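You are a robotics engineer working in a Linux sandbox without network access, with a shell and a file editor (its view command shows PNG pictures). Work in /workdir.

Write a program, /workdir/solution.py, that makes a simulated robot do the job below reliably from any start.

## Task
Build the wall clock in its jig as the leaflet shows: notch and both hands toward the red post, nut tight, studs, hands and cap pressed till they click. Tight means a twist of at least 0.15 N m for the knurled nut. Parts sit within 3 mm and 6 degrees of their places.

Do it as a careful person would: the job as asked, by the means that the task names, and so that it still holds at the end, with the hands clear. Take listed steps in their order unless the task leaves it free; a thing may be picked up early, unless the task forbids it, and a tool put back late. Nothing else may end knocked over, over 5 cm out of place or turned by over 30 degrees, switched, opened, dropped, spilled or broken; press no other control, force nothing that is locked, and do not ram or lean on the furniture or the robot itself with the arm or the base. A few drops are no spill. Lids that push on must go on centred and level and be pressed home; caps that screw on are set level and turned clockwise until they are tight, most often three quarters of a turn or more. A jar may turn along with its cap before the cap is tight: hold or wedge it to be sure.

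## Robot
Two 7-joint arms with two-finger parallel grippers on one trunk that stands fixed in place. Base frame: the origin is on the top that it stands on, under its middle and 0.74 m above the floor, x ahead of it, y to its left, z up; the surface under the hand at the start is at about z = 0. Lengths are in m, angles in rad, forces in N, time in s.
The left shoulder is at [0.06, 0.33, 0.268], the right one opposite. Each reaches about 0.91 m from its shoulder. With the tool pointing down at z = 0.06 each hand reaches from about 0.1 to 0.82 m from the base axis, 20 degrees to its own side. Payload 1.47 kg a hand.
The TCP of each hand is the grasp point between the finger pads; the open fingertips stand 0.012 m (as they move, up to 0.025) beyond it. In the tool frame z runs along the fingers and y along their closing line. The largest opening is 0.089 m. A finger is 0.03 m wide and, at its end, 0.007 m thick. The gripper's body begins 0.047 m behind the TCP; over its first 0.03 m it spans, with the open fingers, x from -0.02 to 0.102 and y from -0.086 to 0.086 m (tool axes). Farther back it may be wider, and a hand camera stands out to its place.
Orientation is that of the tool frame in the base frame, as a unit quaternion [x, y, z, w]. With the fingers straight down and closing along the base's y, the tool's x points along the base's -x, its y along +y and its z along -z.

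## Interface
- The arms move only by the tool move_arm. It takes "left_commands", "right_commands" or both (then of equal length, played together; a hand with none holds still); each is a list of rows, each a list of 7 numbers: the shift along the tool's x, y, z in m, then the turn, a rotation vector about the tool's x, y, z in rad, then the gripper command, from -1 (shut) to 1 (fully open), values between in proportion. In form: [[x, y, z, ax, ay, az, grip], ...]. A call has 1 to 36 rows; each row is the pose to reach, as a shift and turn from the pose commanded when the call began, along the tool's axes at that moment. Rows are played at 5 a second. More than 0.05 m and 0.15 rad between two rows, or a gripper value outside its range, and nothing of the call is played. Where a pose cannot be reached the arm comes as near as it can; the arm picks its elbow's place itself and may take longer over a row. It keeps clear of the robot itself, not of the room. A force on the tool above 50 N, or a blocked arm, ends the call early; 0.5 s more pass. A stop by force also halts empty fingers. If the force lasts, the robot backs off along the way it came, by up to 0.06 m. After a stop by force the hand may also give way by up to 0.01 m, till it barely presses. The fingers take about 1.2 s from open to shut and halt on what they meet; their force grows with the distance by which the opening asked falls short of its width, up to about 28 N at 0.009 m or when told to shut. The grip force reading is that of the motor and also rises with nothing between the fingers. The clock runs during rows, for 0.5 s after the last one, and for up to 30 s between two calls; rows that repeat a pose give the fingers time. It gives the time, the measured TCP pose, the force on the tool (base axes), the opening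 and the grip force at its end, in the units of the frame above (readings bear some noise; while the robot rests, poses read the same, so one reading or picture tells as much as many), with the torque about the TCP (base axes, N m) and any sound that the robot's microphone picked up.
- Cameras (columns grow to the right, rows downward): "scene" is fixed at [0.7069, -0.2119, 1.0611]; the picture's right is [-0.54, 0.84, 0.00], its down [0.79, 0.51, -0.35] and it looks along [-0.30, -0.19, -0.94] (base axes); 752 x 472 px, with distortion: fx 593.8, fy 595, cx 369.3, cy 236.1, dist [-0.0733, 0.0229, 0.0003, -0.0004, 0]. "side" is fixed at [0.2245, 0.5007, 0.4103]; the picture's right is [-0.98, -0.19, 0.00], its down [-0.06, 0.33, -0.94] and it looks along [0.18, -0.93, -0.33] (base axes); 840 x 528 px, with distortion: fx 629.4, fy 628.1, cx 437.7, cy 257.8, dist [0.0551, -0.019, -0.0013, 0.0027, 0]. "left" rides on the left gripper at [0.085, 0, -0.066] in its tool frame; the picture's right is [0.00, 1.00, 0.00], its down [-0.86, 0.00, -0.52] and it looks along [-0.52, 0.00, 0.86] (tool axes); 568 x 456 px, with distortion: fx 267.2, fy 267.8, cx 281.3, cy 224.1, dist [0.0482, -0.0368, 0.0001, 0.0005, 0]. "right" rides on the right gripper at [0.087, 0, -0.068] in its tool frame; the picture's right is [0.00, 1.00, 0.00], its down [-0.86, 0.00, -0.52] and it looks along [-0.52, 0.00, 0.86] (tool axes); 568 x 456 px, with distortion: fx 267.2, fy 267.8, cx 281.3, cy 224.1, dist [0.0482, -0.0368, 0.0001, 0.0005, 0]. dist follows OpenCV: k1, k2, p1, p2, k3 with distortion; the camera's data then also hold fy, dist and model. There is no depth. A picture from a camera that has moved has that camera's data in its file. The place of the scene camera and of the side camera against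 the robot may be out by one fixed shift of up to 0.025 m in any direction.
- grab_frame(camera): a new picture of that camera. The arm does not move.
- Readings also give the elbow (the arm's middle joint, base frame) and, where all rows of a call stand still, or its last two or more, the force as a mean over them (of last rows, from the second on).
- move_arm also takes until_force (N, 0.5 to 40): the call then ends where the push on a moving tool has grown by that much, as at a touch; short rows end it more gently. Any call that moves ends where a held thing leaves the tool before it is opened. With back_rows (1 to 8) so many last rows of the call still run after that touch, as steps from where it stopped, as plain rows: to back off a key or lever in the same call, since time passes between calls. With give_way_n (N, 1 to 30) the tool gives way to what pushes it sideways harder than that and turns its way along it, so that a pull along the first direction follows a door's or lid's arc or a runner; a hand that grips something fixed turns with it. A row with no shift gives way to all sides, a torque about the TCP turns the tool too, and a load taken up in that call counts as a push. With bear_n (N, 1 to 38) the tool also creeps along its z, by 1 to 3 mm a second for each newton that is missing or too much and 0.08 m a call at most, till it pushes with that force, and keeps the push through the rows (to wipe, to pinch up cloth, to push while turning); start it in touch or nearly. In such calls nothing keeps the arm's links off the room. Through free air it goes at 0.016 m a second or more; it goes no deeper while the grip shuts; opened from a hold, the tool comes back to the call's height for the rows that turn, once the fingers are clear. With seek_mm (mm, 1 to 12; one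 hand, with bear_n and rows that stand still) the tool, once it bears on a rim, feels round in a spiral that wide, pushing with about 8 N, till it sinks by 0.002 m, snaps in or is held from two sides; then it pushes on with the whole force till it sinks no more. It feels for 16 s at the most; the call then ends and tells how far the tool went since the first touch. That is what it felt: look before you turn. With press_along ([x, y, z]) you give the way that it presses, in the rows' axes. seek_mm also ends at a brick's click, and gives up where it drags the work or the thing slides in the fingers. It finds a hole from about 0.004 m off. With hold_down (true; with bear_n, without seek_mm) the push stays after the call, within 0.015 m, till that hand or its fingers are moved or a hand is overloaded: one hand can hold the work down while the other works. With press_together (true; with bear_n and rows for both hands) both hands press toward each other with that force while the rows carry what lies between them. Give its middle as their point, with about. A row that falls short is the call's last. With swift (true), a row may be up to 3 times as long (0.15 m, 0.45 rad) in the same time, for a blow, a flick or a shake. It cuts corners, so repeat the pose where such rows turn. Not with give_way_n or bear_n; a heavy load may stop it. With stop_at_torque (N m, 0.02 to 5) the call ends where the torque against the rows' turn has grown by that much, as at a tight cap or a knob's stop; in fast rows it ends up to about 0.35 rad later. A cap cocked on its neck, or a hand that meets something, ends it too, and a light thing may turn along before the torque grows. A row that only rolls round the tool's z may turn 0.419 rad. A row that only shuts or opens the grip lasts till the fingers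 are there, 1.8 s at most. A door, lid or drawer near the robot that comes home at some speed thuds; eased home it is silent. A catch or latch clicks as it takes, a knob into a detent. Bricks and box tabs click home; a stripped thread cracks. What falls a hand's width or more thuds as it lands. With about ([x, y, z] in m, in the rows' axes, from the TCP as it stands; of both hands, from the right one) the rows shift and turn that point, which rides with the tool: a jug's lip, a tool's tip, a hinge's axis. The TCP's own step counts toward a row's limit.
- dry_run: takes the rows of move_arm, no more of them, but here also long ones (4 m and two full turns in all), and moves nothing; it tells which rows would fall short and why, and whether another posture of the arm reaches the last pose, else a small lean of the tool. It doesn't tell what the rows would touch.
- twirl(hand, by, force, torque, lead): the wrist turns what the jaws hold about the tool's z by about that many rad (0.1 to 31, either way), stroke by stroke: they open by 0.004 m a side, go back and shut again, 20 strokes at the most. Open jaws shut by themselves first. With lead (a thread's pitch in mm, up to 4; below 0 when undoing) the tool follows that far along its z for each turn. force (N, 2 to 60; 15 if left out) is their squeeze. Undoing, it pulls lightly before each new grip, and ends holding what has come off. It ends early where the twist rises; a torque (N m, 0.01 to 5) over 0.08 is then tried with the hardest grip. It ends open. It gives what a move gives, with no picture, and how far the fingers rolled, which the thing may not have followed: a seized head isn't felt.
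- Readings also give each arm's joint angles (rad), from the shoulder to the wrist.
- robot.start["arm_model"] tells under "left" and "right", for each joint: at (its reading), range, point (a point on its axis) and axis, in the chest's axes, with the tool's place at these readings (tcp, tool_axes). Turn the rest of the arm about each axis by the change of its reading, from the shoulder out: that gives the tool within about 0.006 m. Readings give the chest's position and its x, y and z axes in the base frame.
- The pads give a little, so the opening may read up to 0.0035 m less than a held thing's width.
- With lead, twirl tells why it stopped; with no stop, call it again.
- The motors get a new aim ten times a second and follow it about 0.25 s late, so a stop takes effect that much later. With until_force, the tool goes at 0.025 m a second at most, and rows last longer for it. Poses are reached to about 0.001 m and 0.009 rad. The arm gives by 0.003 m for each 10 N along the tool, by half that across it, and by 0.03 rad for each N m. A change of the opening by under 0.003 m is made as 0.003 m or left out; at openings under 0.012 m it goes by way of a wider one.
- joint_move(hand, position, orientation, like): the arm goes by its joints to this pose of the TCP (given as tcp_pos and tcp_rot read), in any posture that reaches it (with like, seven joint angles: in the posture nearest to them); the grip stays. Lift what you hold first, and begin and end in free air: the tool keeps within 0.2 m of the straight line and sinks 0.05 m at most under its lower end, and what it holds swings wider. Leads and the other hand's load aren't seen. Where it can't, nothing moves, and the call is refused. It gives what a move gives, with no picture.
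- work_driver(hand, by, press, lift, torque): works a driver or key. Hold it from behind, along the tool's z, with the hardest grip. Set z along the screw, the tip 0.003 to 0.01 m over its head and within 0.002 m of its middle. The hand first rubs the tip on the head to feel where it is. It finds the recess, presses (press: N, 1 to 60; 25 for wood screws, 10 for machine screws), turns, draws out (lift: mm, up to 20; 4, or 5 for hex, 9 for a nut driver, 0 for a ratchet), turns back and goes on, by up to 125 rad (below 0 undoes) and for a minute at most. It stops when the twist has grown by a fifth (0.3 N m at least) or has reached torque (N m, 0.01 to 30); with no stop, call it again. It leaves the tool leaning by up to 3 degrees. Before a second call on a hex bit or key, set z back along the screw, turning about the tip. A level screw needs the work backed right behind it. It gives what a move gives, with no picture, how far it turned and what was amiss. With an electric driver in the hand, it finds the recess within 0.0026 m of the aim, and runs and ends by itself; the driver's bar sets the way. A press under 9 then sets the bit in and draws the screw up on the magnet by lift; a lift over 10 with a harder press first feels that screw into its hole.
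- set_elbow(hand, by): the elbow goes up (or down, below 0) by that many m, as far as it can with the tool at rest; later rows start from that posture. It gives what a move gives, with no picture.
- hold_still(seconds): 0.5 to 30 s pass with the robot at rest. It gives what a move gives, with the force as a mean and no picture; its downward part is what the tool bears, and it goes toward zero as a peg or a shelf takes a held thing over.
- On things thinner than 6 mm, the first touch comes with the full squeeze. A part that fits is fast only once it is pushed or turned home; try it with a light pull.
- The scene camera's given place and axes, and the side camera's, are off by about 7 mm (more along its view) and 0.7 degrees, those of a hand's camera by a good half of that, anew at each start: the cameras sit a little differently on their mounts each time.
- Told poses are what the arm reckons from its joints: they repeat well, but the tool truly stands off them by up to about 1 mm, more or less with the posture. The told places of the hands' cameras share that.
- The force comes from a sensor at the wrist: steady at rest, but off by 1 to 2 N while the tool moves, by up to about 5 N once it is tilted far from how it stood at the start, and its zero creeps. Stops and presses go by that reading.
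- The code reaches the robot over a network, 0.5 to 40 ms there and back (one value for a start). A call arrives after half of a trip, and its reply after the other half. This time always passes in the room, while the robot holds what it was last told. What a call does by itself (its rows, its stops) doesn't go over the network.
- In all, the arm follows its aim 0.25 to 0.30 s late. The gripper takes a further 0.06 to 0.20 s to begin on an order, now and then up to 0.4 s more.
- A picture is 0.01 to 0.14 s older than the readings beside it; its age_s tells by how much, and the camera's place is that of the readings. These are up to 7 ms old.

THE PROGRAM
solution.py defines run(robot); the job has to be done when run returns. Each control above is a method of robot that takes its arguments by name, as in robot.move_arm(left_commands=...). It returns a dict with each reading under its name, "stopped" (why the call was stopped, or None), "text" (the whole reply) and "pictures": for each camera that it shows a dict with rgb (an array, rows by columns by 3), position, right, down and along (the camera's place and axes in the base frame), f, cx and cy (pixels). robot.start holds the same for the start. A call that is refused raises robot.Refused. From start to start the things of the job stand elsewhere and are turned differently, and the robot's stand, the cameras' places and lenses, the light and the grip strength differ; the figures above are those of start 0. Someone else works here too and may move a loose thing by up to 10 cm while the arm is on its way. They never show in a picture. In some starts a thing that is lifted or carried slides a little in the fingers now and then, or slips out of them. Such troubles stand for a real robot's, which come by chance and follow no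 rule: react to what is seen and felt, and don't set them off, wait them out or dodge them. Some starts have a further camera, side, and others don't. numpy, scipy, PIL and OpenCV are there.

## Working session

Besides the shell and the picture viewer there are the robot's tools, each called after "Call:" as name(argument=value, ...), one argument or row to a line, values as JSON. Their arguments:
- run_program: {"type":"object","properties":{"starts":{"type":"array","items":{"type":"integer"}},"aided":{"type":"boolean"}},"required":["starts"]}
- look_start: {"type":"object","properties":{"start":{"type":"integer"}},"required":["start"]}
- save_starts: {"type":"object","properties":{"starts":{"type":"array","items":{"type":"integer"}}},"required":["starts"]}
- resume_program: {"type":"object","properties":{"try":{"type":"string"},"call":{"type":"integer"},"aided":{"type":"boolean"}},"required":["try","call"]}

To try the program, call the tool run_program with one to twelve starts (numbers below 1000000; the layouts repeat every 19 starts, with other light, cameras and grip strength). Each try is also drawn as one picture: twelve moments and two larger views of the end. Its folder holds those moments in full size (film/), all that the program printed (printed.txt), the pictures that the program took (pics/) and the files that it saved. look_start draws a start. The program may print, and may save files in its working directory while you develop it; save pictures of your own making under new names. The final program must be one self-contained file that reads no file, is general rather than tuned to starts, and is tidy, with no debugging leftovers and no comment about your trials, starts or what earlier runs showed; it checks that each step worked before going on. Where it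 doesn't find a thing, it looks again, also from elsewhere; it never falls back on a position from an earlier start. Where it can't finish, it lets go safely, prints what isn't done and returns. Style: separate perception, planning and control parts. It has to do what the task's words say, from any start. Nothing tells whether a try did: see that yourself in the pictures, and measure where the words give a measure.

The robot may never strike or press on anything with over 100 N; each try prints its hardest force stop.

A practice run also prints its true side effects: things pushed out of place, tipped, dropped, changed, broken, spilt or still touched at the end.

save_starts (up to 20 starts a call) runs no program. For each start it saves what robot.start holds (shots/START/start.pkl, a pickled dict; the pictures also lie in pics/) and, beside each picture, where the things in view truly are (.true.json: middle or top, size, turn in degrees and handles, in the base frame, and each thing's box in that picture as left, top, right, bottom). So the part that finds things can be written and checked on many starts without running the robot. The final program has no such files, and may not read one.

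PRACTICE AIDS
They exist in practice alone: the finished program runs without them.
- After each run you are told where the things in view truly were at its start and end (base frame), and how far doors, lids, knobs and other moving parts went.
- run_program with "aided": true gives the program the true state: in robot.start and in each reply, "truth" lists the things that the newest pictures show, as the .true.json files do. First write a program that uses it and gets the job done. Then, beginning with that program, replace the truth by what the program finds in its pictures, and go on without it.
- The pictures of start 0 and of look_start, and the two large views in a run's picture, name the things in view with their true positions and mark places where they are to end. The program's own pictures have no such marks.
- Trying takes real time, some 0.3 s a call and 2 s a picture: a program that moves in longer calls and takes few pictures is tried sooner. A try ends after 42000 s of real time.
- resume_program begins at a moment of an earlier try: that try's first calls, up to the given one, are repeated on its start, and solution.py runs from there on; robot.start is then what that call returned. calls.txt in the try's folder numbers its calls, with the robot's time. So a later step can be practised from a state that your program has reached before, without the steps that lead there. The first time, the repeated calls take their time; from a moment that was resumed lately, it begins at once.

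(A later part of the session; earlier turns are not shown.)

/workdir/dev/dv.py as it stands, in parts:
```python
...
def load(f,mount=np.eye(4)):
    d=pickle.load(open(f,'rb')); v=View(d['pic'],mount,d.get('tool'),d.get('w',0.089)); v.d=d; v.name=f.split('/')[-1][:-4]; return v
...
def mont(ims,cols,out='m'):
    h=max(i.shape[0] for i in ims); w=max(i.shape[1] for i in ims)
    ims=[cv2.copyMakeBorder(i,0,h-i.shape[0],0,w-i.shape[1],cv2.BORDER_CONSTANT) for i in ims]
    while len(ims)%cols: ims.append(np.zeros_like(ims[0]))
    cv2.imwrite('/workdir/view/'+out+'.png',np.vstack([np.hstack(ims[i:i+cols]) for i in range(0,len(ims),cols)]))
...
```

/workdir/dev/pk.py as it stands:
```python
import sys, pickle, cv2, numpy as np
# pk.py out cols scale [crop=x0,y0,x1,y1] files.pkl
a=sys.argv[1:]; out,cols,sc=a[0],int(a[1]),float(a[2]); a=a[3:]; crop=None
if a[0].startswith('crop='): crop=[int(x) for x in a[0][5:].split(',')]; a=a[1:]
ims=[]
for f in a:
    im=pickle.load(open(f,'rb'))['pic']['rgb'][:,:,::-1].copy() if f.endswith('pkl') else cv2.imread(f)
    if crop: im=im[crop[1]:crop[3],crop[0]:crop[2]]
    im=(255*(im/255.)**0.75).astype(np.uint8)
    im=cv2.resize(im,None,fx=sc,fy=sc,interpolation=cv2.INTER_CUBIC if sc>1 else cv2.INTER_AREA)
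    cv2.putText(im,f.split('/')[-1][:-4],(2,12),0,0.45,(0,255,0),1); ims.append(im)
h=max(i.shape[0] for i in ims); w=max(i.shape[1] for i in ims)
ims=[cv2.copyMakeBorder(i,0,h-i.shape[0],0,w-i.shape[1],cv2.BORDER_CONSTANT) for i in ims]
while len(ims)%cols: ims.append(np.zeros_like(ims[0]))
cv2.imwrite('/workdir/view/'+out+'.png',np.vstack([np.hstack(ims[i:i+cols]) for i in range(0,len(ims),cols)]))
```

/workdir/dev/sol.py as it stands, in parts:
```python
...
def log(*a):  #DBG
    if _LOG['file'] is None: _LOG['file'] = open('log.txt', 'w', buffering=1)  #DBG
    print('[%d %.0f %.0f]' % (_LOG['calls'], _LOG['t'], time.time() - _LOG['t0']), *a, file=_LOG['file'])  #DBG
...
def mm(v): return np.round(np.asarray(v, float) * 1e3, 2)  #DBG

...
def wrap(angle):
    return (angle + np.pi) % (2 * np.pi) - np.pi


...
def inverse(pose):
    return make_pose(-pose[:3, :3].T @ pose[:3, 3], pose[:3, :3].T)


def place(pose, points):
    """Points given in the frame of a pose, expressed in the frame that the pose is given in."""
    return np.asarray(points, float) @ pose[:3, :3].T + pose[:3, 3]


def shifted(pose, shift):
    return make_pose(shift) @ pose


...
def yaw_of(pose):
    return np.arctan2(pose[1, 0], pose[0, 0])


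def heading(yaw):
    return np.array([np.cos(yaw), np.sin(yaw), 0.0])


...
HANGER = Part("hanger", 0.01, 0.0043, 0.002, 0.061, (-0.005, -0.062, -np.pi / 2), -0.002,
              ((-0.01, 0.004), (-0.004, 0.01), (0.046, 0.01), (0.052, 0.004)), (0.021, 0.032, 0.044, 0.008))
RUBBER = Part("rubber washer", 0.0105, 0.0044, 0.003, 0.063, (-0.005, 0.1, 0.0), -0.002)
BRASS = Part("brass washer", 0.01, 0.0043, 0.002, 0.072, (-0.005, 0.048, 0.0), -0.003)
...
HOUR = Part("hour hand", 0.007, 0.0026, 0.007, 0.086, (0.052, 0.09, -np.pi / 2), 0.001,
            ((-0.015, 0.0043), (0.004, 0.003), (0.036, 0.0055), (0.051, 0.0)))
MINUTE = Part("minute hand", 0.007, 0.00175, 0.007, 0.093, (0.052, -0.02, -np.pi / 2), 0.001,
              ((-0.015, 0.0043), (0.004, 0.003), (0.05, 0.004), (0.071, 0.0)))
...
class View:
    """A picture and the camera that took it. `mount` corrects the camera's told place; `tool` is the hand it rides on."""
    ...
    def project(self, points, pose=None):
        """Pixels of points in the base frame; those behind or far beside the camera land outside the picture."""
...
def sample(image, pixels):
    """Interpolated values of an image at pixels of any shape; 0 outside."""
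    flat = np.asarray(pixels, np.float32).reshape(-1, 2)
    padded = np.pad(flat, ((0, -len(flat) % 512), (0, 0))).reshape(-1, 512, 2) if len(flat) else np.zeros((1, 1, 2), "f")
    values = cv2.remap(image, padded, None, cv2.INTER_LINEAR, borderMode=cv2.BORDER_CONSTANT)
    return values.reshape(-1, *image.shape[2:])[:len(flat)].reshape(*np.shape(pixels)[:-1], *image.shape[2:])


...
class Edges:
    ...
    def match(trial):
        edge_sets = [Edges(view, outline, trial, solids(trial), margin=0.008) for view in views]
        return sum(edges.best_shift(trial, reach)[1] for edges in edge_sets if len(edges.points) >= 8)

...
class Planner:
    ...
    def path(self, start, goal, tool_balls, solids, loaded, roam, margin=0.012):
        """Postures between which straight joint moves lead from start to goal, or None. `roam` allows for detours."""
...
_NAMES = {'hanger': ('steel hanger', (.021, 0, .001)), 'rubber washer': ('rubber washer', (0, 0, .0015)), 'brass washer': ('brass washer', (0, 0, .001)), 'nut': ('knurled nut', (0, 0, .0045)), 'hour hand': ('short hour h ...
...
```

```bash
cd /workdir && cat > dev/t60.py <<'EOF'
from dv import *
import os,re
ims={0:[],1:[]}
for run in sorted(glob.glob('/workdir/runs/03[5-9]*')+glob.glob('/workdir/runs/04*')):
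    fs=sorted(glob.glob(run+'/*_shaft.pkl'))[2:6]
    for a,b in zip(fs[::2],fs[1::2]):
        ds=[pickle.load(open(f,'rb')) for f in (a,b)]
        T={t['name']:t for t in ds[1]['truth'] or []}
        sh=ds[1]['shaft']
        near=lambda n: n in T and np.linalg.norm((np.array(T[n]['centre'])-sh[:3,3])[:2])<0.03
        if near('poured clock face') or not near('steel hanger'): continue
        present=int(near('rubber washer'))
        vs=[View(d['pic'],d['mount'],d['tool'],d['w']) for d in ds]
        seat=shifted(sh,RUBBER.seat*Z); out=[]
        for v in vs:
            az=np.arctan2(*(v.eye-seat[:3,3])[1::-1])
            wall=np.array([seat[:3,3]+0.0105*heading(az+x)+0.0018*Z for x in np.linspace(-1,1,9)])
            top=np.array([seat[:3,3]+0.0075*heading(az+x)+0.003*Z for x in np.linspace(-2.4,2.4,13)])
            blade=place(seat,[(x,y,0) for x in (0.02,0.025,0.03) for y in (-0.005,0,0.005)])
            L=lambda p: np.median(sample(v.image,v.project(p)).mean(1))
            out+=[L(wall)/np.median(v.image),L(top)/np.median(v.image),L(top)/L(blade)]
            c=v.project(seat[:3,3]).astype(int); ims[present].append(cv2.resize((255*(v.image[c[1]-35:c[1]+35,c[0]-45:c[0]+45,::-1]/255)**.7).astype(np.uint8),None,fx=1.3,fy=1.3))
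        print(present,a[14:],np.round(out,2))
mont(ims[0][:36]+ims[1][:36],12,'m')
EOF
cd dev && python3 t60.py | sort
```

```text
0 035_start24/0149_shaft.pkl [0.89 0.8  1.02 0.92 0.81 1.07]
0 035_start25/0121_shaft.pkl [2.73 2.73 5.2  1.46 2.01 1.73]
0 035_start26/0128_shaft.pkl [1.01 0.85 1.03 0.63 0.67 0.93]
0 035_start27/0128_shaft.pkl [0.83 0.77 1.04 0.49 0.79 1.04]
0 035_start28/0186_shaft.pkl [0.94 0.81 1.02 0.93 0.77 1.04]
0 035_start29/0186_shaft.pkl [0.93 0.8  1.08 0.96 0.8  1.08]
0 036_start21/0167_shaft.pkl [0.35 0.4  0.7  0.61 0.4  0.82]
0 036_start22/0148_shaft.pkl [2.86 2.86 4.48 0.66 1.11 2.2 ]
0 036_start30/0101_shaft.pkl [1.37 1.83 2.01 3.33 3.33 5.3 ]
0 036_start32/0298_shaft.pkl [0.44 0.42 0.73 0.71 0.52 1.14]
0 036_start33/0136_shaft.pkl [0.99 0.8  1.03 0.89 0.77 1.06]
0 036_start34/0230_shaft.pkl [0.82 0.81 1.06 0.81 0.82 1.07]
0 036_start35/0180_shaft.pkl [2.49 2.5  4.89 0.92 1.32 2.73]
0 036_start36/0168_shaft.pkl [3.25 3.27 5.82 0.74 1.19 2.36]
0 036_start37/0137_shaft.pkl [0.9  0.77 1.01 0.6  0.79 1.06]
0 036_start45/0127_shaft.pkl [1.52 1.97 3.79 0.64 0.59 0.94]
0 036_start48/0199_shaft.pkl [0.8  0.73 1.   0.72 0.76 1.04]
0 039_start31/0165_shaft.pkl [0.94 0.81 1.05 0.91 0.81 1.08]
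0 039_start4/0162_shaft.pkl [1.03 0.89 1.03 0.79 0.75 1.01]
0 040_start26/0122_shaft.pkl [2.92 2.92 4.35 0.92 1.26 2.28]
0 040_start29/0186_shaft.pkl [0.94 0.81 1.09 0.97 0.81 1.07]
0 040_start32/0251_shaft.pkl [3.55 3.54 3.81 1.29 1.53 2.85]
0 040_start33/0178_shaft.pkl [1.48 1.81 3.79 0.57 0.56 0.98]
0 040_start37/0121_shaft.pkl [0.91 0.78 1.01 0.95 0.78 1.06]
0 040_start45/0131_shaft.pkl [2.76 2.78 4.19 0.8  1.35 2.33]
0 041_start1/0198_shaft.pkl [0.91 0.75 1.   0.81 0.89 1.45]
0 041_start1/0409_shaft.pkl [0.65 1.01 2.38 0.9  0.8  1.37]
0 041_start6/0114_shaft.pkl [2.65 2.65 4.54 0.51 0.92 1.9 ]
0 041_start8/0126_shaft.pkl [0.86 0.79 1.05 0.76 0.8  1.05]
0 041_start9/0147_shaft.pkl [3.28 3.36 4.92 0.72 1.19 2.33]
1 035_start24/0182_shaft.pkl [0.25 0.3  0.45 0.37 0.39 0.53]
1 035_start25/0154_shaft.pkl [0.8  0.49 0.94 0.65 0.22 0.19]
1 035_start26/0162_shaft.pkl [0.16 0.38 0.7  1.6  0.56 1.01]
1 035_start27/0162_shaft.pkl [0.24 0.29 0.46 0.71 0.4  0.53]
1 035_start28/0218_shaft.pkl [0.59 0.47 0.59 0.37 0.43 0.58]
1 035_start29/0218_shaft.pkl [0.32 0.41 0.54 0.48 0.43 0.86]
1 036_start21/0202_shaft.pkl [0.16 0.32 0.56 0.99 0.69 1.11]
1 036_start22/0181_shaft.pkl [0.48 0.48 0.78 0.1  0.3  0.58]
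1 036_start30/0138_shaft.pkl [0.09 0.2  0.23 1.23 0.53 0.81]
1 036_start32/0331_shaft.pkl [0.16 0.34 0.67 0.15 0.19 0.38]
1 036_start33/0168_shaft.pkl [0.38 0.43 0.55 0.41 0.42 0.57]
1 036_start34/0262_shaft.pkl [0.22 0.25 0.41 0.53 0.42 0.55]
1 036_start35/0216_shaft.pkl [0.23 0.21 0.47 0.2  0.42 0.97]
1 036_start36/0198_shaft.pkl [1.75 0.47 0.91 0.2  0.24 0.46]
1 036_start37/0168_shaft.pkl [0.26 0.42 0.55 0.32 0.4  0.55]
1 036_start45/0160_shaft.pkl [0.92 0.31 0.52 0.78 0.28 0.6 ]
1 036_start48/0231_shaft.pkl [0.31 0.39 0.53 0.32 0.36 0.74]
1 039_start31/0195_shaft.pkl [0.24 0.4  0.53 0.2  0.4  0.52]
1 039_start4/0193_shaft.pkl [0.58 0.5  0.59 0.37 0.44 0.58]
1 040_start26/0157_shaft.pkl [0.17 0.39 0.71 0.87 0.57 0.89]
1 040_start29/0217_shaft.pkl [0.28 0.43 0.58 0.19 0.33 0.54]
1 040_start32/0286_shaft.pkl [0.2  0.33 0.63 0.21 0.18 0.36]
1 040_start33/0213_shaft.pkl [0.33 0.17 0.32 0.49 0.31 0.59]
1 040_start37/0153_shaft.pkl [0.18 0.41 0.53 0.21 0.42 0.56]
1 040_start45/0204_shaft.pkl [0.38 0.39 0.7  0.41 0.31 0.65]
1 041_start5/0361_shaft.pkl [0.21 0.43 0.73 0.26 0.46 0.6 ]
1 041_start6/0149_shaft.pkl [1.36 0.53 1.02 0.2  0.28 0.57]
```

```bash
cd /workdir && grep -h "] seated" runs/03[5-9]*/log.txt runs/04*/log.txt | sed -E 's/^\[[^]]*\] seated //; s/ \[.*\] ([0-9.e-]+)$/ \1/' | awk '{s=$NF; $NF=""; a[$0]=a[$0] " " sprintf("%.2f",s)} END{for(k in a) print k ":" a[k]}' | while IFS=: read k v; do echo "$k: $(echo $v | tr ' ' '\n' | sort -n | tr '\n' ' ')"; done; grep -n "seated\|press\b\|in hand\|  press" runs/041_start1/log.txt | sed -n '1,400p' | awk -F: '$1>1150 && $1<1330' | cut -c1-220 | tail -32
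```

```text
brass washer : 0.81 0.85 0.86 0.86 0.87 0.88 0.88 0.89 0.90 0.90 0.91 0.91 0.92 0.92 0.92 0.92 0.92 0.92 0.93 0.93 0.95 0.95 0.97 0.97 0.98 0.98 0.99 1.00 1.00 1.00 
cap : 0.28 0.29 0.32 0.38 0.49 0.49 0.49 0.51 0.60 0.62 0.62 0.63 0.63 0.63 0.66 0.66 0.68 0.69 0.69 0.71 0.71 0.72 0.72 0.74 0.75 0.75 0.78 0.78 0.79 0.81 0.82 0.84 0.84 0.84 0.84 0.85 0.85 0.88 0.88 0.91 0.91 
hour hand : 0.30 0.71 0.71 0.73 0.74 0.74 0.76 0.76 0.78 0.78 0.79 0.81 0.81 0.82 0.82 0.82 0.82 0.82 0.83 0.84 0.85 0.86 0.87 0.87 0.87 0.88 0.88 0.89 0.89 0.90 0.91 0.92 0.92 0.93 0.95 0.96 
nut : 0.54 0.64 0.64 0.70 0.71 0.71 0.71 0.72 0.72 0.73 0.73 0.75 0.75 0.76 0.77 0.77 0.78 0.79 0.79 0.79 0.81 0.82 0.82 0.82 0.82 0.83 0.84 0.84 0.85 0.85 0.85 0.85 0.88 0.89 0.89 0.90 0.91 0.91 0.94 0.94 
rubber washer : 0.43 0.54 0.55 0.57 0.59 0.60 0.61 0.62 0.62 0.63 0.64 0.65 0.67 0.67 0.68 0.70 0.71 0.73 0.73 0.74 0.74 0.74 0.75 0.76 0.78 0.80 0.80 0.81 0.83 
minute hand : 0.65 0.68 0.70 0.70 0.72 0.74 0.74 0.74 0.76 0.77 0.77 0.78 0.78 0.78 0.78 0.78 0.79 0.81 0.81 0.81 0.81 0.82 0.82 0.82 0.84 0.84 0.93 
hanger : 0.73 0.82 0.88 0.91 0.92 0.93 0.93 0.94 0.94 0.95 0.95 0.96 0.96 0.96 0.97 0.97 0.97 0.97 0.97 0.98 0.98 0.98 0.98 0.98 0.98 0.99 0.99 1.00 1.00 
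1169:[1018 1599 1569]   press from [ 0.53  0.05 -0.51] True
1171:[1019 1600 1572]   press [ 1.4  -0.6   4.1   0.04 -0.03  0.01] [-0.11 -0.06 -0.3 ] False at -17.25 turn [0.05 0.11 0.13]
1173:[1020 1602 1574]   press [ 1.    0.8   6.9   0.13 -0.22  0.01] [-0.11 -0.26 -0.4 ] False at 9.84 turn [-0.05  0.17  0.06]
1175:[1021 1603 1577]   press [ 0.5   0.1  12.    0.12 -0.08  0.03] [-0.21 -0.26 -0.5 ] False at -15.57 turn [-0.05  0.17  0.06]
1177:[1022 1604 1580]   press [ 3.    0.   14.4   0.2  -0.36  0.01] [ 1.09  0.34 -0.7 ] False at 1.48 turn [-0.47  0.18  0.15]
1179:[1023 1605 1583]   press [ 2.4  -0.1  16.3   0.18 -0.34  0.01] [ 1.09  0.34 -0.8 ] False at -2.82 turn [-0.47  0.18  0.15]
1181:[1024 1606 1586]   press [-0.3   0.7  22.3   0.06 -0.29  0.  ] [ 1.49  0.44 -0.9 ] False at -11.77 turn [-0.6  -0.01  0.16]
1183:[1025 1607 1589]   press [ 3.5   0.2  24.4   0.17 -0.57  0.01] [ 2.29  0.94 -1.  ] False at -1.91 turn [-0.76 -0.03  0.16]
1185:[1026 1609 1592]   press [ 2.7   0.6  28.2   0.17 -0.55  0.  ] [ 2.79  1.14 -1.2 ] False at -5.47 turn [-0.91 -0.05  0.32]
1187:[1027 1610 1595]   press [ 2.3   1.   30.7   0.17 -0.58 -0.03] [ 3.09  1.34 -1.8 ] True at -6.06 turn [-1.49 -0.08  0.33]
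1229:[1066 1658 1645] in hand hour hand [ 0.1331 -1.7624  0.2487] [0.38 0.38 0.36 0.32 0.77 0.8  0.8  0.44 0.32 0.34 0.34]
1232:[1067 1659 1647]   press [-0.2  -0.2   4.8  -0.04  0.01  0.01] [ 0.   0.2 -0.2] False at 3.94 turn [ 0.02  0.25 -0.  ]
1234:[1068 1661 1649]   press [ 1.2   0.6   8.1   0.01 -0.04  0.01] [-0.1  0.1 -0.5] False at 1.06 turn [-0.16  0.07 -0.09]
1236:[1069 1662 1650]   press [ 0.2   0.   11.5  -0.02  0.    0.01] [ 0.1  0.3 -0.5] False at 0.78 turn [ 0.11  0.04 -0.01]
1238:[1070 1663 1652]   press [ 2.3   1.   14.3  -0.04 -0.01  0.01] [ 0.2  0.3 -0.6] False at 0.72 turn [-0.16  0.07 -0.09]
1240:[1071 1664 1654]   press [ 0.2   0.6  19.3  -0.05  0.05  0.01] [ 0.5  0.7 -0.9] False at 0.32 turn [0. 0. 0.]
1242:[1072 1665 1655]   press [ 2.5  -0.2  21.3  -0.1   0.03  0.02] [ 0.6  0.8 -1. ] False at -0.12 turn [ 0.08  0.4  -0.01]
1244:[1073 1666 1657]   press [ 0.8   0.2  24.3  -0.12  0.07  0.  ] [ 0.7  0.9 -1.9] False at 1.04 turn [ 0.08  0.4  -0.01]
1246:[1074 1668 1659]   press [ 2.5   0.1  23.8  -0.08  0.01  0.01] [ 0.7  0.8 -4.7] False at 0.22 turn [-0.23  0.28  0.07]
1255:[1083 1677 1669] seated hour hand [ 3.25 -0.01  4.03] [0.     3.3702 0.2407] 0.30303030303030304
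```

```bash
cd /workdir && sed -n 1195,1262p runs/041_start1/log.txt | cut -c1-230; grep -h "] part hour\|] part minute" runs/03[5-9]*/log.txt runs/04*/log.txt | grep -o "lean [0-9.e-]*" | awk '{printf "%.0f\n",$2}' | sort | uniq -c; python3 dev/pk.py m 4 0.7 runs/041_start1/1066_held.pkl runs/041_start1/1080_shaft.pkl runs/041_start1/1083_shaft.pkl runs/041_start1/1089_dropped.pkl; ls runs/041_start1/10[5-9]*
```

```text
[1034 1620 1606]     joint_move  p [ 514.8 -431.5  170.8]  F [0.3 0.4 0.3] w 25.7 
[1035 1622 1607]     joint_move  p [ 338.3 -369.8  115.6]  F [0.3 0.  0.1] w 25.7 
[1037 1623 1607]     hold_still {'seconds': 0.5} p [ 338.4 -370.2  115.7]  F [ 0.2  0.  -0.4] w 25.7 
[1039 1626 1609]     move_arm {'until_force': 6} p [ 304.7 -333.8   75.9]  F [ 0.2 -0.1 -0.2] w 25.7 
[1040 1627 1610]     hold_still {'seconds': 0.5} p [ 304.7 -333.9   76.1]  F [ 0.3 -0.1 -0.3] w 25.7 
[1041 1627 1610] part hour hand [2.13 2.56 1.53] -1.4794883242186099 0.8857142857142857 lean 11.459155902616498 cost 0.9838699303648323 0.04253686298428
[1041 1627 1610]     TRUTH short hour hand minus expected: tool [-1.1  0.6  1.3] jig [-0.6  1.4 -1. ] yaw 0 tilt 0 0 [0.022, 0.029]
[1042 1628 1611]     move_arm  p [ 301.1 -333.6   65.5]  F [ 0.3  0.  -0.2] w 25.7 
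[1043 1630 1612]     move_arm  p [ 302.3 -334.7   66.2]  F [ 0.4  0.  -0.1] w 25.7 
[1044 1631 1612]     move_arm  p [ 302.  -333.9   66.5]  F [0.4 0.  0.1] w 25.7 
[1045 1633 1613]     move_arm {'until_force': 4} p [ 302.2 -333.6   50.7]  F [ 0.2 -0.2  0. ] w 25.7 
[1045 1633 1613]   take: touched False short 0.14
[1046 1634 1614]     move_arm  p [ 302.2 -333.6   50.7]  F [ 0.1 -0.2  0. ] w 14.0 
[1047 1635 1616]     hold_still {'seconds': 0.5} p [ 302.2 -333.6   50.7]  F [ 0.3 -0.1  0. ] w 14.0 
[1047 1635 1616]   held [ 9.12 -0.44 25.88] 14.0
[1048 1636 1617]     move_arm  p [ 300.9 -333.8   86.3]  F [ 0.4 -0.1 -0.3] w 14.0 
[1049 1637 1617]     move_arm  p [ 301.5 -333.8   98.1]  F [ 0.2  0.  -0.2] w 14.0 
[1050 1637 1618] refused it found no way there; nothing moved [ 0.693 -0.15  -0.398  2.625  2.714 -0.616  1.503] [ 0.2495 -0.1009 -0.1999  2.4932  1.4819  0.0597  1.7416]
[1051 1639 1619]     joint_move  p [ 458.4 -378.6  139.5]  F [ 0.3 -0.3  0.2] w 14.0 
[1052 1639 1619] refused it found no way there; nothing moved [ 0.51  -0.124 -0.339  2.548  2.122 -0.288  1.592] [ 0.2495 -0.1009 -0.1999  2.4932  1.4819  0.0597  1.7416]
[1053 1640 1620]     joint_move  p [ 514.7 -377.7  166.5]  F [ 0.2  0.3 -0.1] w 14.0 
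[1054 1641 1621]     joint_move  p [ 549.9 -364.5  185.5]  F [0.3 0.1 0. ] w 14.0 
[1055 1643 1623]     joint_move  p [ 500.5 -390.   154.1]  F [ 0.1  0.2 -0.2] w 14.0 
[1057 1644 1624]     hold_still {'seconds': 0.5} p [ 500.8 -389.8  154. ]  F [ 0.2  0.  -0.1] w 14.0 
[1058 1644 1624]     TRUTH short hour hand minus expected: tool [-1.   0.3  1.6] jig [-1.3 -0.3 -1.4] yaw 0 tilt 0 0 [0.126, 0.133]
[1059 1645 1625]     hold_still {'seconds': 0.5} p [ 500.9 -389.8  154.1]  F [ 0.2 -0.2 -0.1] w 14.0 
[1060 1647 1626]     move_arm  p [ 501.3 -389.7  135.7]  F [0.3 0.4 0.8] w 14.0 
[1061 1648 1629]     move_arm {'until_force': 2.5} p [ 501.3 -389.7  135.7] OFF [ -5.24   0.04 -24.51] 0.006 F [0.1 0.2 0.7] w 14.0 stopped in row 3 (right hand): the force on the tool changed by as much as was asked; the commande
[1062 1649 1630]     move_arm {'until_force': 2.5} p [ 501.3 -389.7  135.7] OFF [ -5.13   0.04 -23.99] 0.006 F [0.1 0.  0.4] w 14.0 stopped in row 3 (right hand): the force on the tool changed by as much as was asked; the commande
[1063 1650 1632]     move_arm {'until_force': 2.5} p [ 501.3 -389.7  135.7] OFF [ -5.13   0.04 -23.99] 0.006 F [-0.1 -0.2  0.6] w 14.0 stopped in row 3 (right hand): the force on the tool changed by as much as was asked; the comma
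[1063 1650 1632]   insert hour hand offset [-0.18 -0.13] -0.25 stop 108.53 True
[1064 1657 1642]     move_arm {'bear_n': 5, 'seek_mm': 3, 'press_along': [0.19939312123206707, 5.050832274205277e-11, 0.9799195799683432]} p [ 499.6 -392.2  117. ] OFF [ 6.4  -0.52 17.78] 0.011 F [-0.2  0.2  1.4] w 14.0 the right 
[1064 1657 1642]   seek [2.43 0.44] 89.79
[1065 1658 1644]     hold_still {'seconds': 0.5} p [ 499.6 -392.3  117. ]  F [-0.3 -0.3  1. ] w 14.0 
[1066 1658 1645] in hand hour hand [ 0.1331 -1.7624  0.2487] [0.38 0.38 0.36 0.32 0.77 0.8  0.8  0.44 0.32 0.34 0.34]
[1066 1658 1645]     TRUTH short hour hand minus expected: tool [-0.8 -0.1  0.2] jig [-0.8  0.1 -0.1] yaw 0 tilt 0 1 [0.089, 0.096]
[1067 1659 1647]     move_arm  p [ 499.6 -392.   116.8] OFF [-1.43 -1.02 -2.37] 0.005 F [ 0.  -0.4  4.7] w 14.0 
[1067 1659 1647]   press [-0.2  -0.2   4.8  -0.04  0.01  0.01] [ 0.   0.2 -0.2] False at 3.94 turn [ 0.02  0.25 -0.  ]
[1068 1661 1649]     move_arm  p [ 499.5 -392.1  116.5] OFF [-2.69 -2.15 -4.74] 0.009 F [1.4 0.4 8. ] w 14.0 
[1068 1661 1649]   press [ 1.2   0.6   8.1   0.01 -0.04  0.01] [-0.1  0.1 -0.5] False at 1.06 turn [-0.16  0.07 -0.09]
[1069 1662 1650]     move_arm  p [ 499.7 -391.9  116.5] OFF [-3.65 -3.15 -7.15] 0.016 F [ 0.4 -0.2 11.4] w 14.0 
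[1069 1662 1650]   press [ 0.2   0.   11.5  -0.02  0.    0.01] [ 0.1  0.3 -0.5] False at 0.78 turn [ 0.11  0.04 -0.01]
[1070 1663 1652]     move_arm  p [ 499.8 -391.9  116.4] OFF [-4.92 -4.26 -9.64] 0.017 F [ 2.5  0.8 14.2] w 14.0 
[1070 1663 1652]   press [ 2.3   1.   14.3  -0.04 -0.01  0.01] [ 0.2  0.3 -0.6] False at 0.72 turn [-0.16  0.07 -0.09]
[1071 1664 1654]     move_arm  p [ 500.1 -391.5  116.1] OFF [ -5.51  -5.   -11.56] 0.023 F [ 0.4  0.4 19.2] w 14.0 
[1071 1664 1654]   press [ 0.2   0.6  19.3  -0.05  0.05  0.01] [ 0.5  0.7 -0.9] False at 0.32 turn [0. 0. 0.]
[1072 1665 1655]     move_arm  p [ 500.2 -391.4  116. ] OFF [ -6.61  -6.24 -14.15] 0.026 F [ 2.7 -0.4 21.2] w 14.0 
[1072 1665 1655]   press [ 2.5  -0.2  21.3  -0.1   0.03  0.02] [ 0.6  0.8 -1. ] False at -0.12 turn [ 0.08  0.4  -0.01]
[1073 1666 1657]     move_arm  p [ 500.3 -391.3  115.1] OFF [ -7.09  -6.52 -15.35] 0.027 F [ 1.   0.  24.2] w 14.0 
[1073 1666 1657]   press [ 0.8   0.2  24.3  -0.12  0.07  0.  ] [ 0.7  0.9 -1.9] False at 1.04 turn [ 0.08  0.4  -0.01]
[1074 1668 1659]     move_arm  p [ 500.3 -391.4  112.3] OFF [ -7.4   -7.55 -15.16] 0.028 F [ 2.7 -0.1 23.7] w 14.0 
[1074 1668 1659]   press [ 2.5   0.1  23.8  -0.08  0.01  0.01] [ 0.7  0.8 -4.7] False at 0.22 turn [-0.23  0.28  0.07]
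[1075 1669 1662]     move_arm  p [ 499.5 -392.1  116.2]  F [-0.6  0.1 -0.7] w 14.0 
[1076 1670 1663]     move_arm  p [ 499.8 -392.4  116.5]  F [ 0.4 -0.2 -0.2] w 19.9 
[1077 1671 1665]     move_arm  p [ 499.8 -392.5  147.5]  F [ 0.2  0.  -0.6] w 19.9 
[1078 1673 1666]     joint_move  p [ 521.8 -379.4  177.3]  F [ 0.3 -0.2 -0.2] w 19.9 
[1079 1674 1666]     hold_still {'seconds': 0.5} p [ 521.5 -379.5  177. ]  F [ 0.3  0.1 -0.3] w 19.9 
[1081 1676 1668]     joint_move  p [ 501.8 -366.7  177.2]  F [ 0.1  0.3 -0.2] w 19.9 
[1082 1677 1668]     hold_still {'seconds': 0.5} p [ 501.7 -366.5  177.1]  F [ 0.2  0.1 -0.1] w 19.9 
[1083 1677 1669] shaft [3.69 0.13 1.52] 0.41044776119402987 2
[1083 1677 1669] seated hour hand [ 3.25 -0.01  4.03] [0.     3.3702 0.2407] 0.30303030303030304
[1083 1677 1669]     TRUTH short hour hand minus expected: tool [-5.7  5.5  0.8] jig [-1.1 -7.9  0.5] yaw -30 tilt 10 0 [0.081, 0.099]
[1083 1677 1669] RAISED the hour hand does not lie on its seat
[1083 1677 1669] TROUBLE the hour hand the hour hand does not lie on its seat 
[1083 1677 1669] DROPPED hour hand at [ 0.07 -0.03  0.  ]
[1084 1679 1670]     hold_still {'seconds': 2} p [ 501.7 -366.5  177.1]  F [ 0.1  0.  -0.4] w 19.9 
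[1085 1680 1670]     move_arm  p [ 501.7 -366.6  177.1]  F [ 0.1 -0.2 -0.3] w 30.0 
[1085 1680 1670] NO WAY 0 0
     61 0
      6 11
      2 34
runs/041_start1/1058_held.pkl
runs/041_start1/1066_held.pkl
runs/041_start1/1080_shaft.pkl
runs/041_start1/1083_shaft.pkl
runs/041_start1/1087_v.pkl
runs/041_start1/1090_survey.pkl
runs/041_start1/1093_survey.pkl
runs/041_start1/1096_survey.pkl
runs/041_start1/1099_survey.pklTraceback (most recent call last):
  File "/workdir/dev/pk.py", line 7, in <module>
    im=pickle.load(open(f,'rb'))['pic']['rgb'][:,:,::-1].copy() if f.endswith('pkl') else cv2.imread(f)
                   ~~~~^^^^^^^^
FileNotFoundError: [Errno 2] No such file or directory: 'runs/041_start1/1089_dropped.pkl'
```

```bash
cd /workdir && python3 dev/pk.py m 3 2.0 crop=160,100,400,330 runs/041_start1/1066_held.pkl runs/041_start1/1080_shaft.pkl runs/041_start1/1083_shaft.pkl; cat dev/pk.py; grep -n "] part hour\|] part minute" runs/03[5-9]*/log.txt runs/04*/log.txt | grep -v "lean 0.0" | cut -c1-200
```

```text
import sys, pickle, cv2, numpy as np
# pk.py out cols scale [crop=x0,y0,x1,y1] files.pkl
a=sys.argv[1:]; out,cols,sc=a[0],int(a[1]),float(a[2]); a=a[3:]; crop=None
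if a[0].startswith('crop='): crop=[int(x) for x in a[0][5:].split(',')]; a=a[1:]
ims=[]
for f in a:
    im=pickle.load(open(f,'rb'))['pic']['rgb'][:,:,::-1].copy() if f.endswith('pkl') else cv2.imread(f)
    if crop: im=im[crop[1]:crop[3],crop[0]:crop[2]]
    im=(255*(im/255.)**0.75).astype(np.uint8)
    im=cv2.resize(im,None,fx=sc,fy=sc,interpolation=cv2.INTER_CUBIC if sc>1 else cv2.INTER_AREA)
    cv2.putText(im,f.split('/')[-1][:-4],(2,12),0,0.45,(0,255,0),1); ims.append(im)
h=max(i.shape[0] for i in ims); w=max(i.shape[1] for i in ims)
ims=[cv2.copyMakeBorder(i,0,h-i.shape[0],0,w-i.shape[1],cv2.BORDER_CONSTANT) for i in ims]
while len(ims)%cols: ims.append(np.zeros_like(ims[0]))
cv2.imwrite('/workdir/view/'+out+'.png',np.vstack([np.hstack(ims[i:i+cols]) for i in range(0,len(ims),cols)]))
runs/035_start27/log.txt:812:[700 1056 1706] part minute hand [ 0.11 -0.24  1.81] -0.024875805177446284 0.9471830985915493 lean 1.9090959104164224e-06
runs/036_start21/log.txt:939:[811 1234 1932] part hour hand [-0.3  -0.19  1.81] 0.05660260564972171 0.8852459016393442 lean 8.537736462515939e-07
runs/036_start21/log.txt:992:[854 1287 2007] part minute hand [-0.14 -0.43  1.59] -0.07920469434704051 0.9136690647482014 lean 8.537736462515939e-07
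runs/036_start30/log.txt:764:[665 1058 1664] part hour hand [-0.4  0.5  0.9] -0.06431013843603625 0.9631147540983607 lean 1.9090959104164224e-06
runs/036_start30/log.txt:814:[705 1110 1737] part minute hand [-0.39  0.69  1.37] -0.06677534579097734 0.8964285714285715 lean 1.9090959104164224e-06
runs/036_start34/log.txt:836:[744 1159 1750] part hour hand [0.17 0.08 1.62] -0.026264944341235295 0.9305555555555556 lean 11.459155902616594
runs/036_start34/log.txt:894:[793 1213 1815] part minute hand [0.06 0.08 1.55] -0.015522687153704655 0.9612676056338029 lean 1.7075472925031877e-06
runs/036_start36/log.txt:809:[718 1094 1666] part hour hand [0.14 0.69 1.35] 0.04436135151720309 0.9517543859649122 lean 11.459155902616466
runs/036_start36/log.txt:867:[766 1151 1738] part minute hand [0.05 0.47 1.01] 0.11790982521309469 0.9863013698630136 lean 34.37746770784939
runs/036_start37/log.txt:835:[726 1062 1697] part minute hand [ 0.14 -1.21  0.6 ] 0.032784069601438356 0.9772727272727273 lean 11.459155902616466
runs/036_start48/log.txt:903:[814 1214 1750] part hour hand [-0.79  0.62  0.34] -0.17036872708118503 0.8852459016393442 lean 8.537736462515939e-07
runs/036_start48/log.txt:960:[861 1267 1813] part minute hand [-0.44 -0.02  0.88] -0.3578626830203214 0.9379310344827586 lean 8.537736462515939e-07
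runs/040_start37/log.txt:883:[760 1188 1550] part minute hand [-0.23 -1.02  1.36] 0.29064344940317843 0.9384615384615385 lean 11.459155902616466 cost 0.9838699109906867 0.06786482459898813
runs/041_start1/log.txt:1200:[1041 1627 1610] part hour hand [2.13 2.56 1.53] -1.4794883242186099 0.8857142857142857 lean 11.459155902616498 cost 0.9838699303648323 0.04253686298428
runs/041_start1/log.txt:2437:[2070 2941 2491] part minute hand [1.61 0.35 1.58] -0.9120458631837582 0.9384057971014492 lean 8.537736462515939e-07 cost 2.0264904895519623e-08 0.029055639298688197
runs/041_start5/log.txt:1122:[967 1473 1836] part minute hand [ 0.13 -0.46  1.12] 4.1127958800561135 0.6818181818181818 lean 34.37746770784939 cost 1.7737989872404394 0.09891114453549613
runs/041_start5/log.txt:1137:[980 1492 1853] part minute hand [ 0.97 -0.49 -0.12] 4.511528891847742 0.8471074380165289 lean 11.459155902616466 cost 2.242274987946705 0.04468516811635234
runs/041_start9/log.txt:1274:[1113 1612 1930] part hour hand [-0.2   0.28  0.87] -0.13319315565093737 0.9631147540983607 lean 8.537736462515939e-07 cost 1.7173691040690235e-08 0.029443140316810064
runs/041_start9/log.txt:1402:[1207 1734 2011] part minute hand [0.22 0.01 1.6 ] -0.04116741525157245 0.9405594405594405 lean 8.537736462515939e-07 cost 1.7173679145443543e-08 0.07649027453671284
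```

View /workdir/view/m.png

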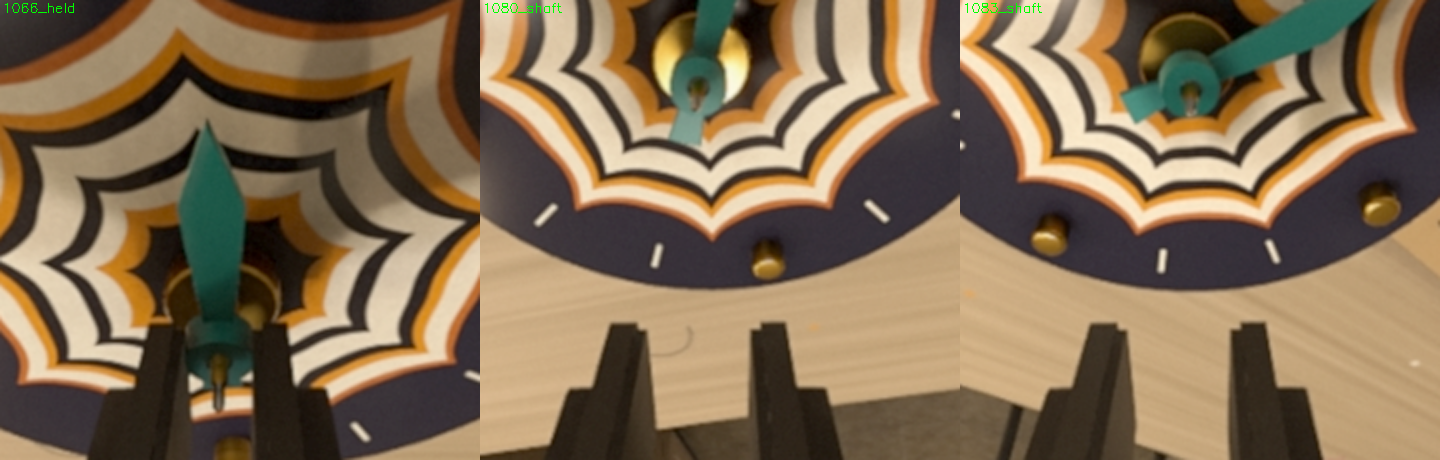

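```bash
cd /workdir && cat > dev/t61.py <<'EOF'
from dv import *
from off import Fake
import re,os
NAMES={'hanger':HANGER,'rubber washer':RUBBER,'brass washer':BRASS,'hour hand':HOUR,'minute hand':MINUTE}
def episodes(runs):
    for run in runs:
        L=open(run+'/log.txt').read().split('\n'); step=0; ev=[]
        for l in L:
            m=re.match(r'\[(\d+) \S+ \S+\] (STEP (\d+)|DROPPED (.*) at|SKIPPED|END)',l)
            if m:
                if m[3]: step=int(m[3])
                ev.append((int(m[1]),step,m[4]))
        for (c,st,n),(c2,_,_) in zip(ev,ev[1:]+[(1e9,0,0)]):
            if n in NAMES:
                fs=[f for f in sorted(glob.glob(run+'/[0-9]*.pkl')) if c<=int(os.path.basename(f)[:4])<=c2]
                yield run,st,NAMES[n],fs
def true_of(fs,part):
    for f in fs:
        d=pickle.load(open(f,'rb'))
        for t in d['truth'] or []:
            if t['name']==sol._NAMES[part.name][0] and not f.endswith('dropped.pkl'): return t,d['jig']
    return None,None
if __name__=='__main__':
    for run,st,part,fs in episodes(sorted(glob.glob('/workdir/runs/041*')+glob.glob('/workdir/runs/036_start31')+glob.glob('/workdir/runs/037_start29')+glob.glob('/workdir/runs/039_start31'))):
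        t,jig=true_of(fs[:14],part)
        print(run[14:],st,part.name,len(fs),t and (mm(place(inverse(jig),t['centre'])).round(),round(np.degrees(wrap(np.radians(t['yaw']+90)-yaw_of(jig)))),t['tilt'],t['foot_top_z']))
EOF
cd dev && python3 t61.py
```

```text
036_start31 3 hanger 2 None
041_start1 4 rubber washer 11 None
041_start1 4 rubber washer 38 (array([  39., -134.,    2.]), -165, 180, [0.0, 0.003])
041_start1 6 brass washer 20 (array([  24., -270.,   18.]), 96, 161, [0.013, 0.023])
041_start1 13 hour hand 276 (array([17., -8., 90.]), -30, 10, [0.081, 0.099])
041_start1 14 minute hand 36 (array([-149.,  -22.,    4.]), -52, 0, [0.0, 0.007])
041_start11 3 hanger 9 (array([17., -1., 71.]), -1, 35, [0.052, 0.09])
041_start11 4 rubber washer 66 (array([-117., -245.,   24.]), -40, 90, [0.01, 0.037])
041_start11 14 minute hand 33 (array([ 32., -33.,  74.]), -159, 175, [0.067, 0.081])
041_start2 3 hanger 12 (array([20.,  0., 62.]), -1, 0, [0.061, 0.063])
041_start2 4 rubber washer 49 (array([ 0.,  0., 64.]), 48, 0, [0.063, 0.066])
041_start2 13 hour hand 79 (array([17.,  0., 91.]), 1, 20, [0.076, 0.106])
041_start3 3 hanger 22 (array([ 167., -153.,    1.]), 39, 0, [0.0, 0.002])
041_start3 4 rubber washer 35 (array([-0.,  0., 63.]), 5, 0, [0.061, 0.064])
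041_start3 13 hour hand 33 (array([15., -1., 94.]), -4, 35, [0.072, 0.117])
041_start5 3 hanger 10 (array([21., -0., 62.]), 1, 0, [0.061, 0.063])
041_start5 4 rubber washer 16 (array([-23., -91.,   2.]), -27, 0, [0.0, 0.003])
041_start5 13 hour hand 7 (array([ 27., -77.,  75.]), -35, 0, [0.071, 0.079])
041_start5 14 minute hand 19 (array([  -2., -221.,   23.]), -31, 7, [0.014, 0.031])
041_start6 6 brass washer 24 (array([-0.,  0., 72.]), -18, 0, [0.071, 0.073])
041_start6 13 hour hand 7 (array([  37., -155.,   26.]), -90, 0, [0.022, 0.029])
041_start6 14 minute hand 24 (array([  37., -266.,   26.]), -90, 0, [0.022, 0.029])
041_start8 4 rubber washer 24 (array([-1.,  1., 83.]), -34, 29, [0.075, 0.09])
041_start8 6 brass washer 11 (array([-1.,  1., 72.]), -23, 0, [0.071, 0.073])
041_start8 14 minute hand 35 (array([26.,  1., 96.]), 4, 5, [0.088, 0.103])
041_start9 4 rubber washer 114 (array([-1., -0., 64.]), 30, 0, [0.063, 0.066])
041_start9 13 hour hand 23 (array([16., -1., 91.]), -3, 23, [0.075, 0.107])
041_start9 14 minute hand 33 (array([26.,  0., 94.]), -1, 26, [0.072, 0.116])
```

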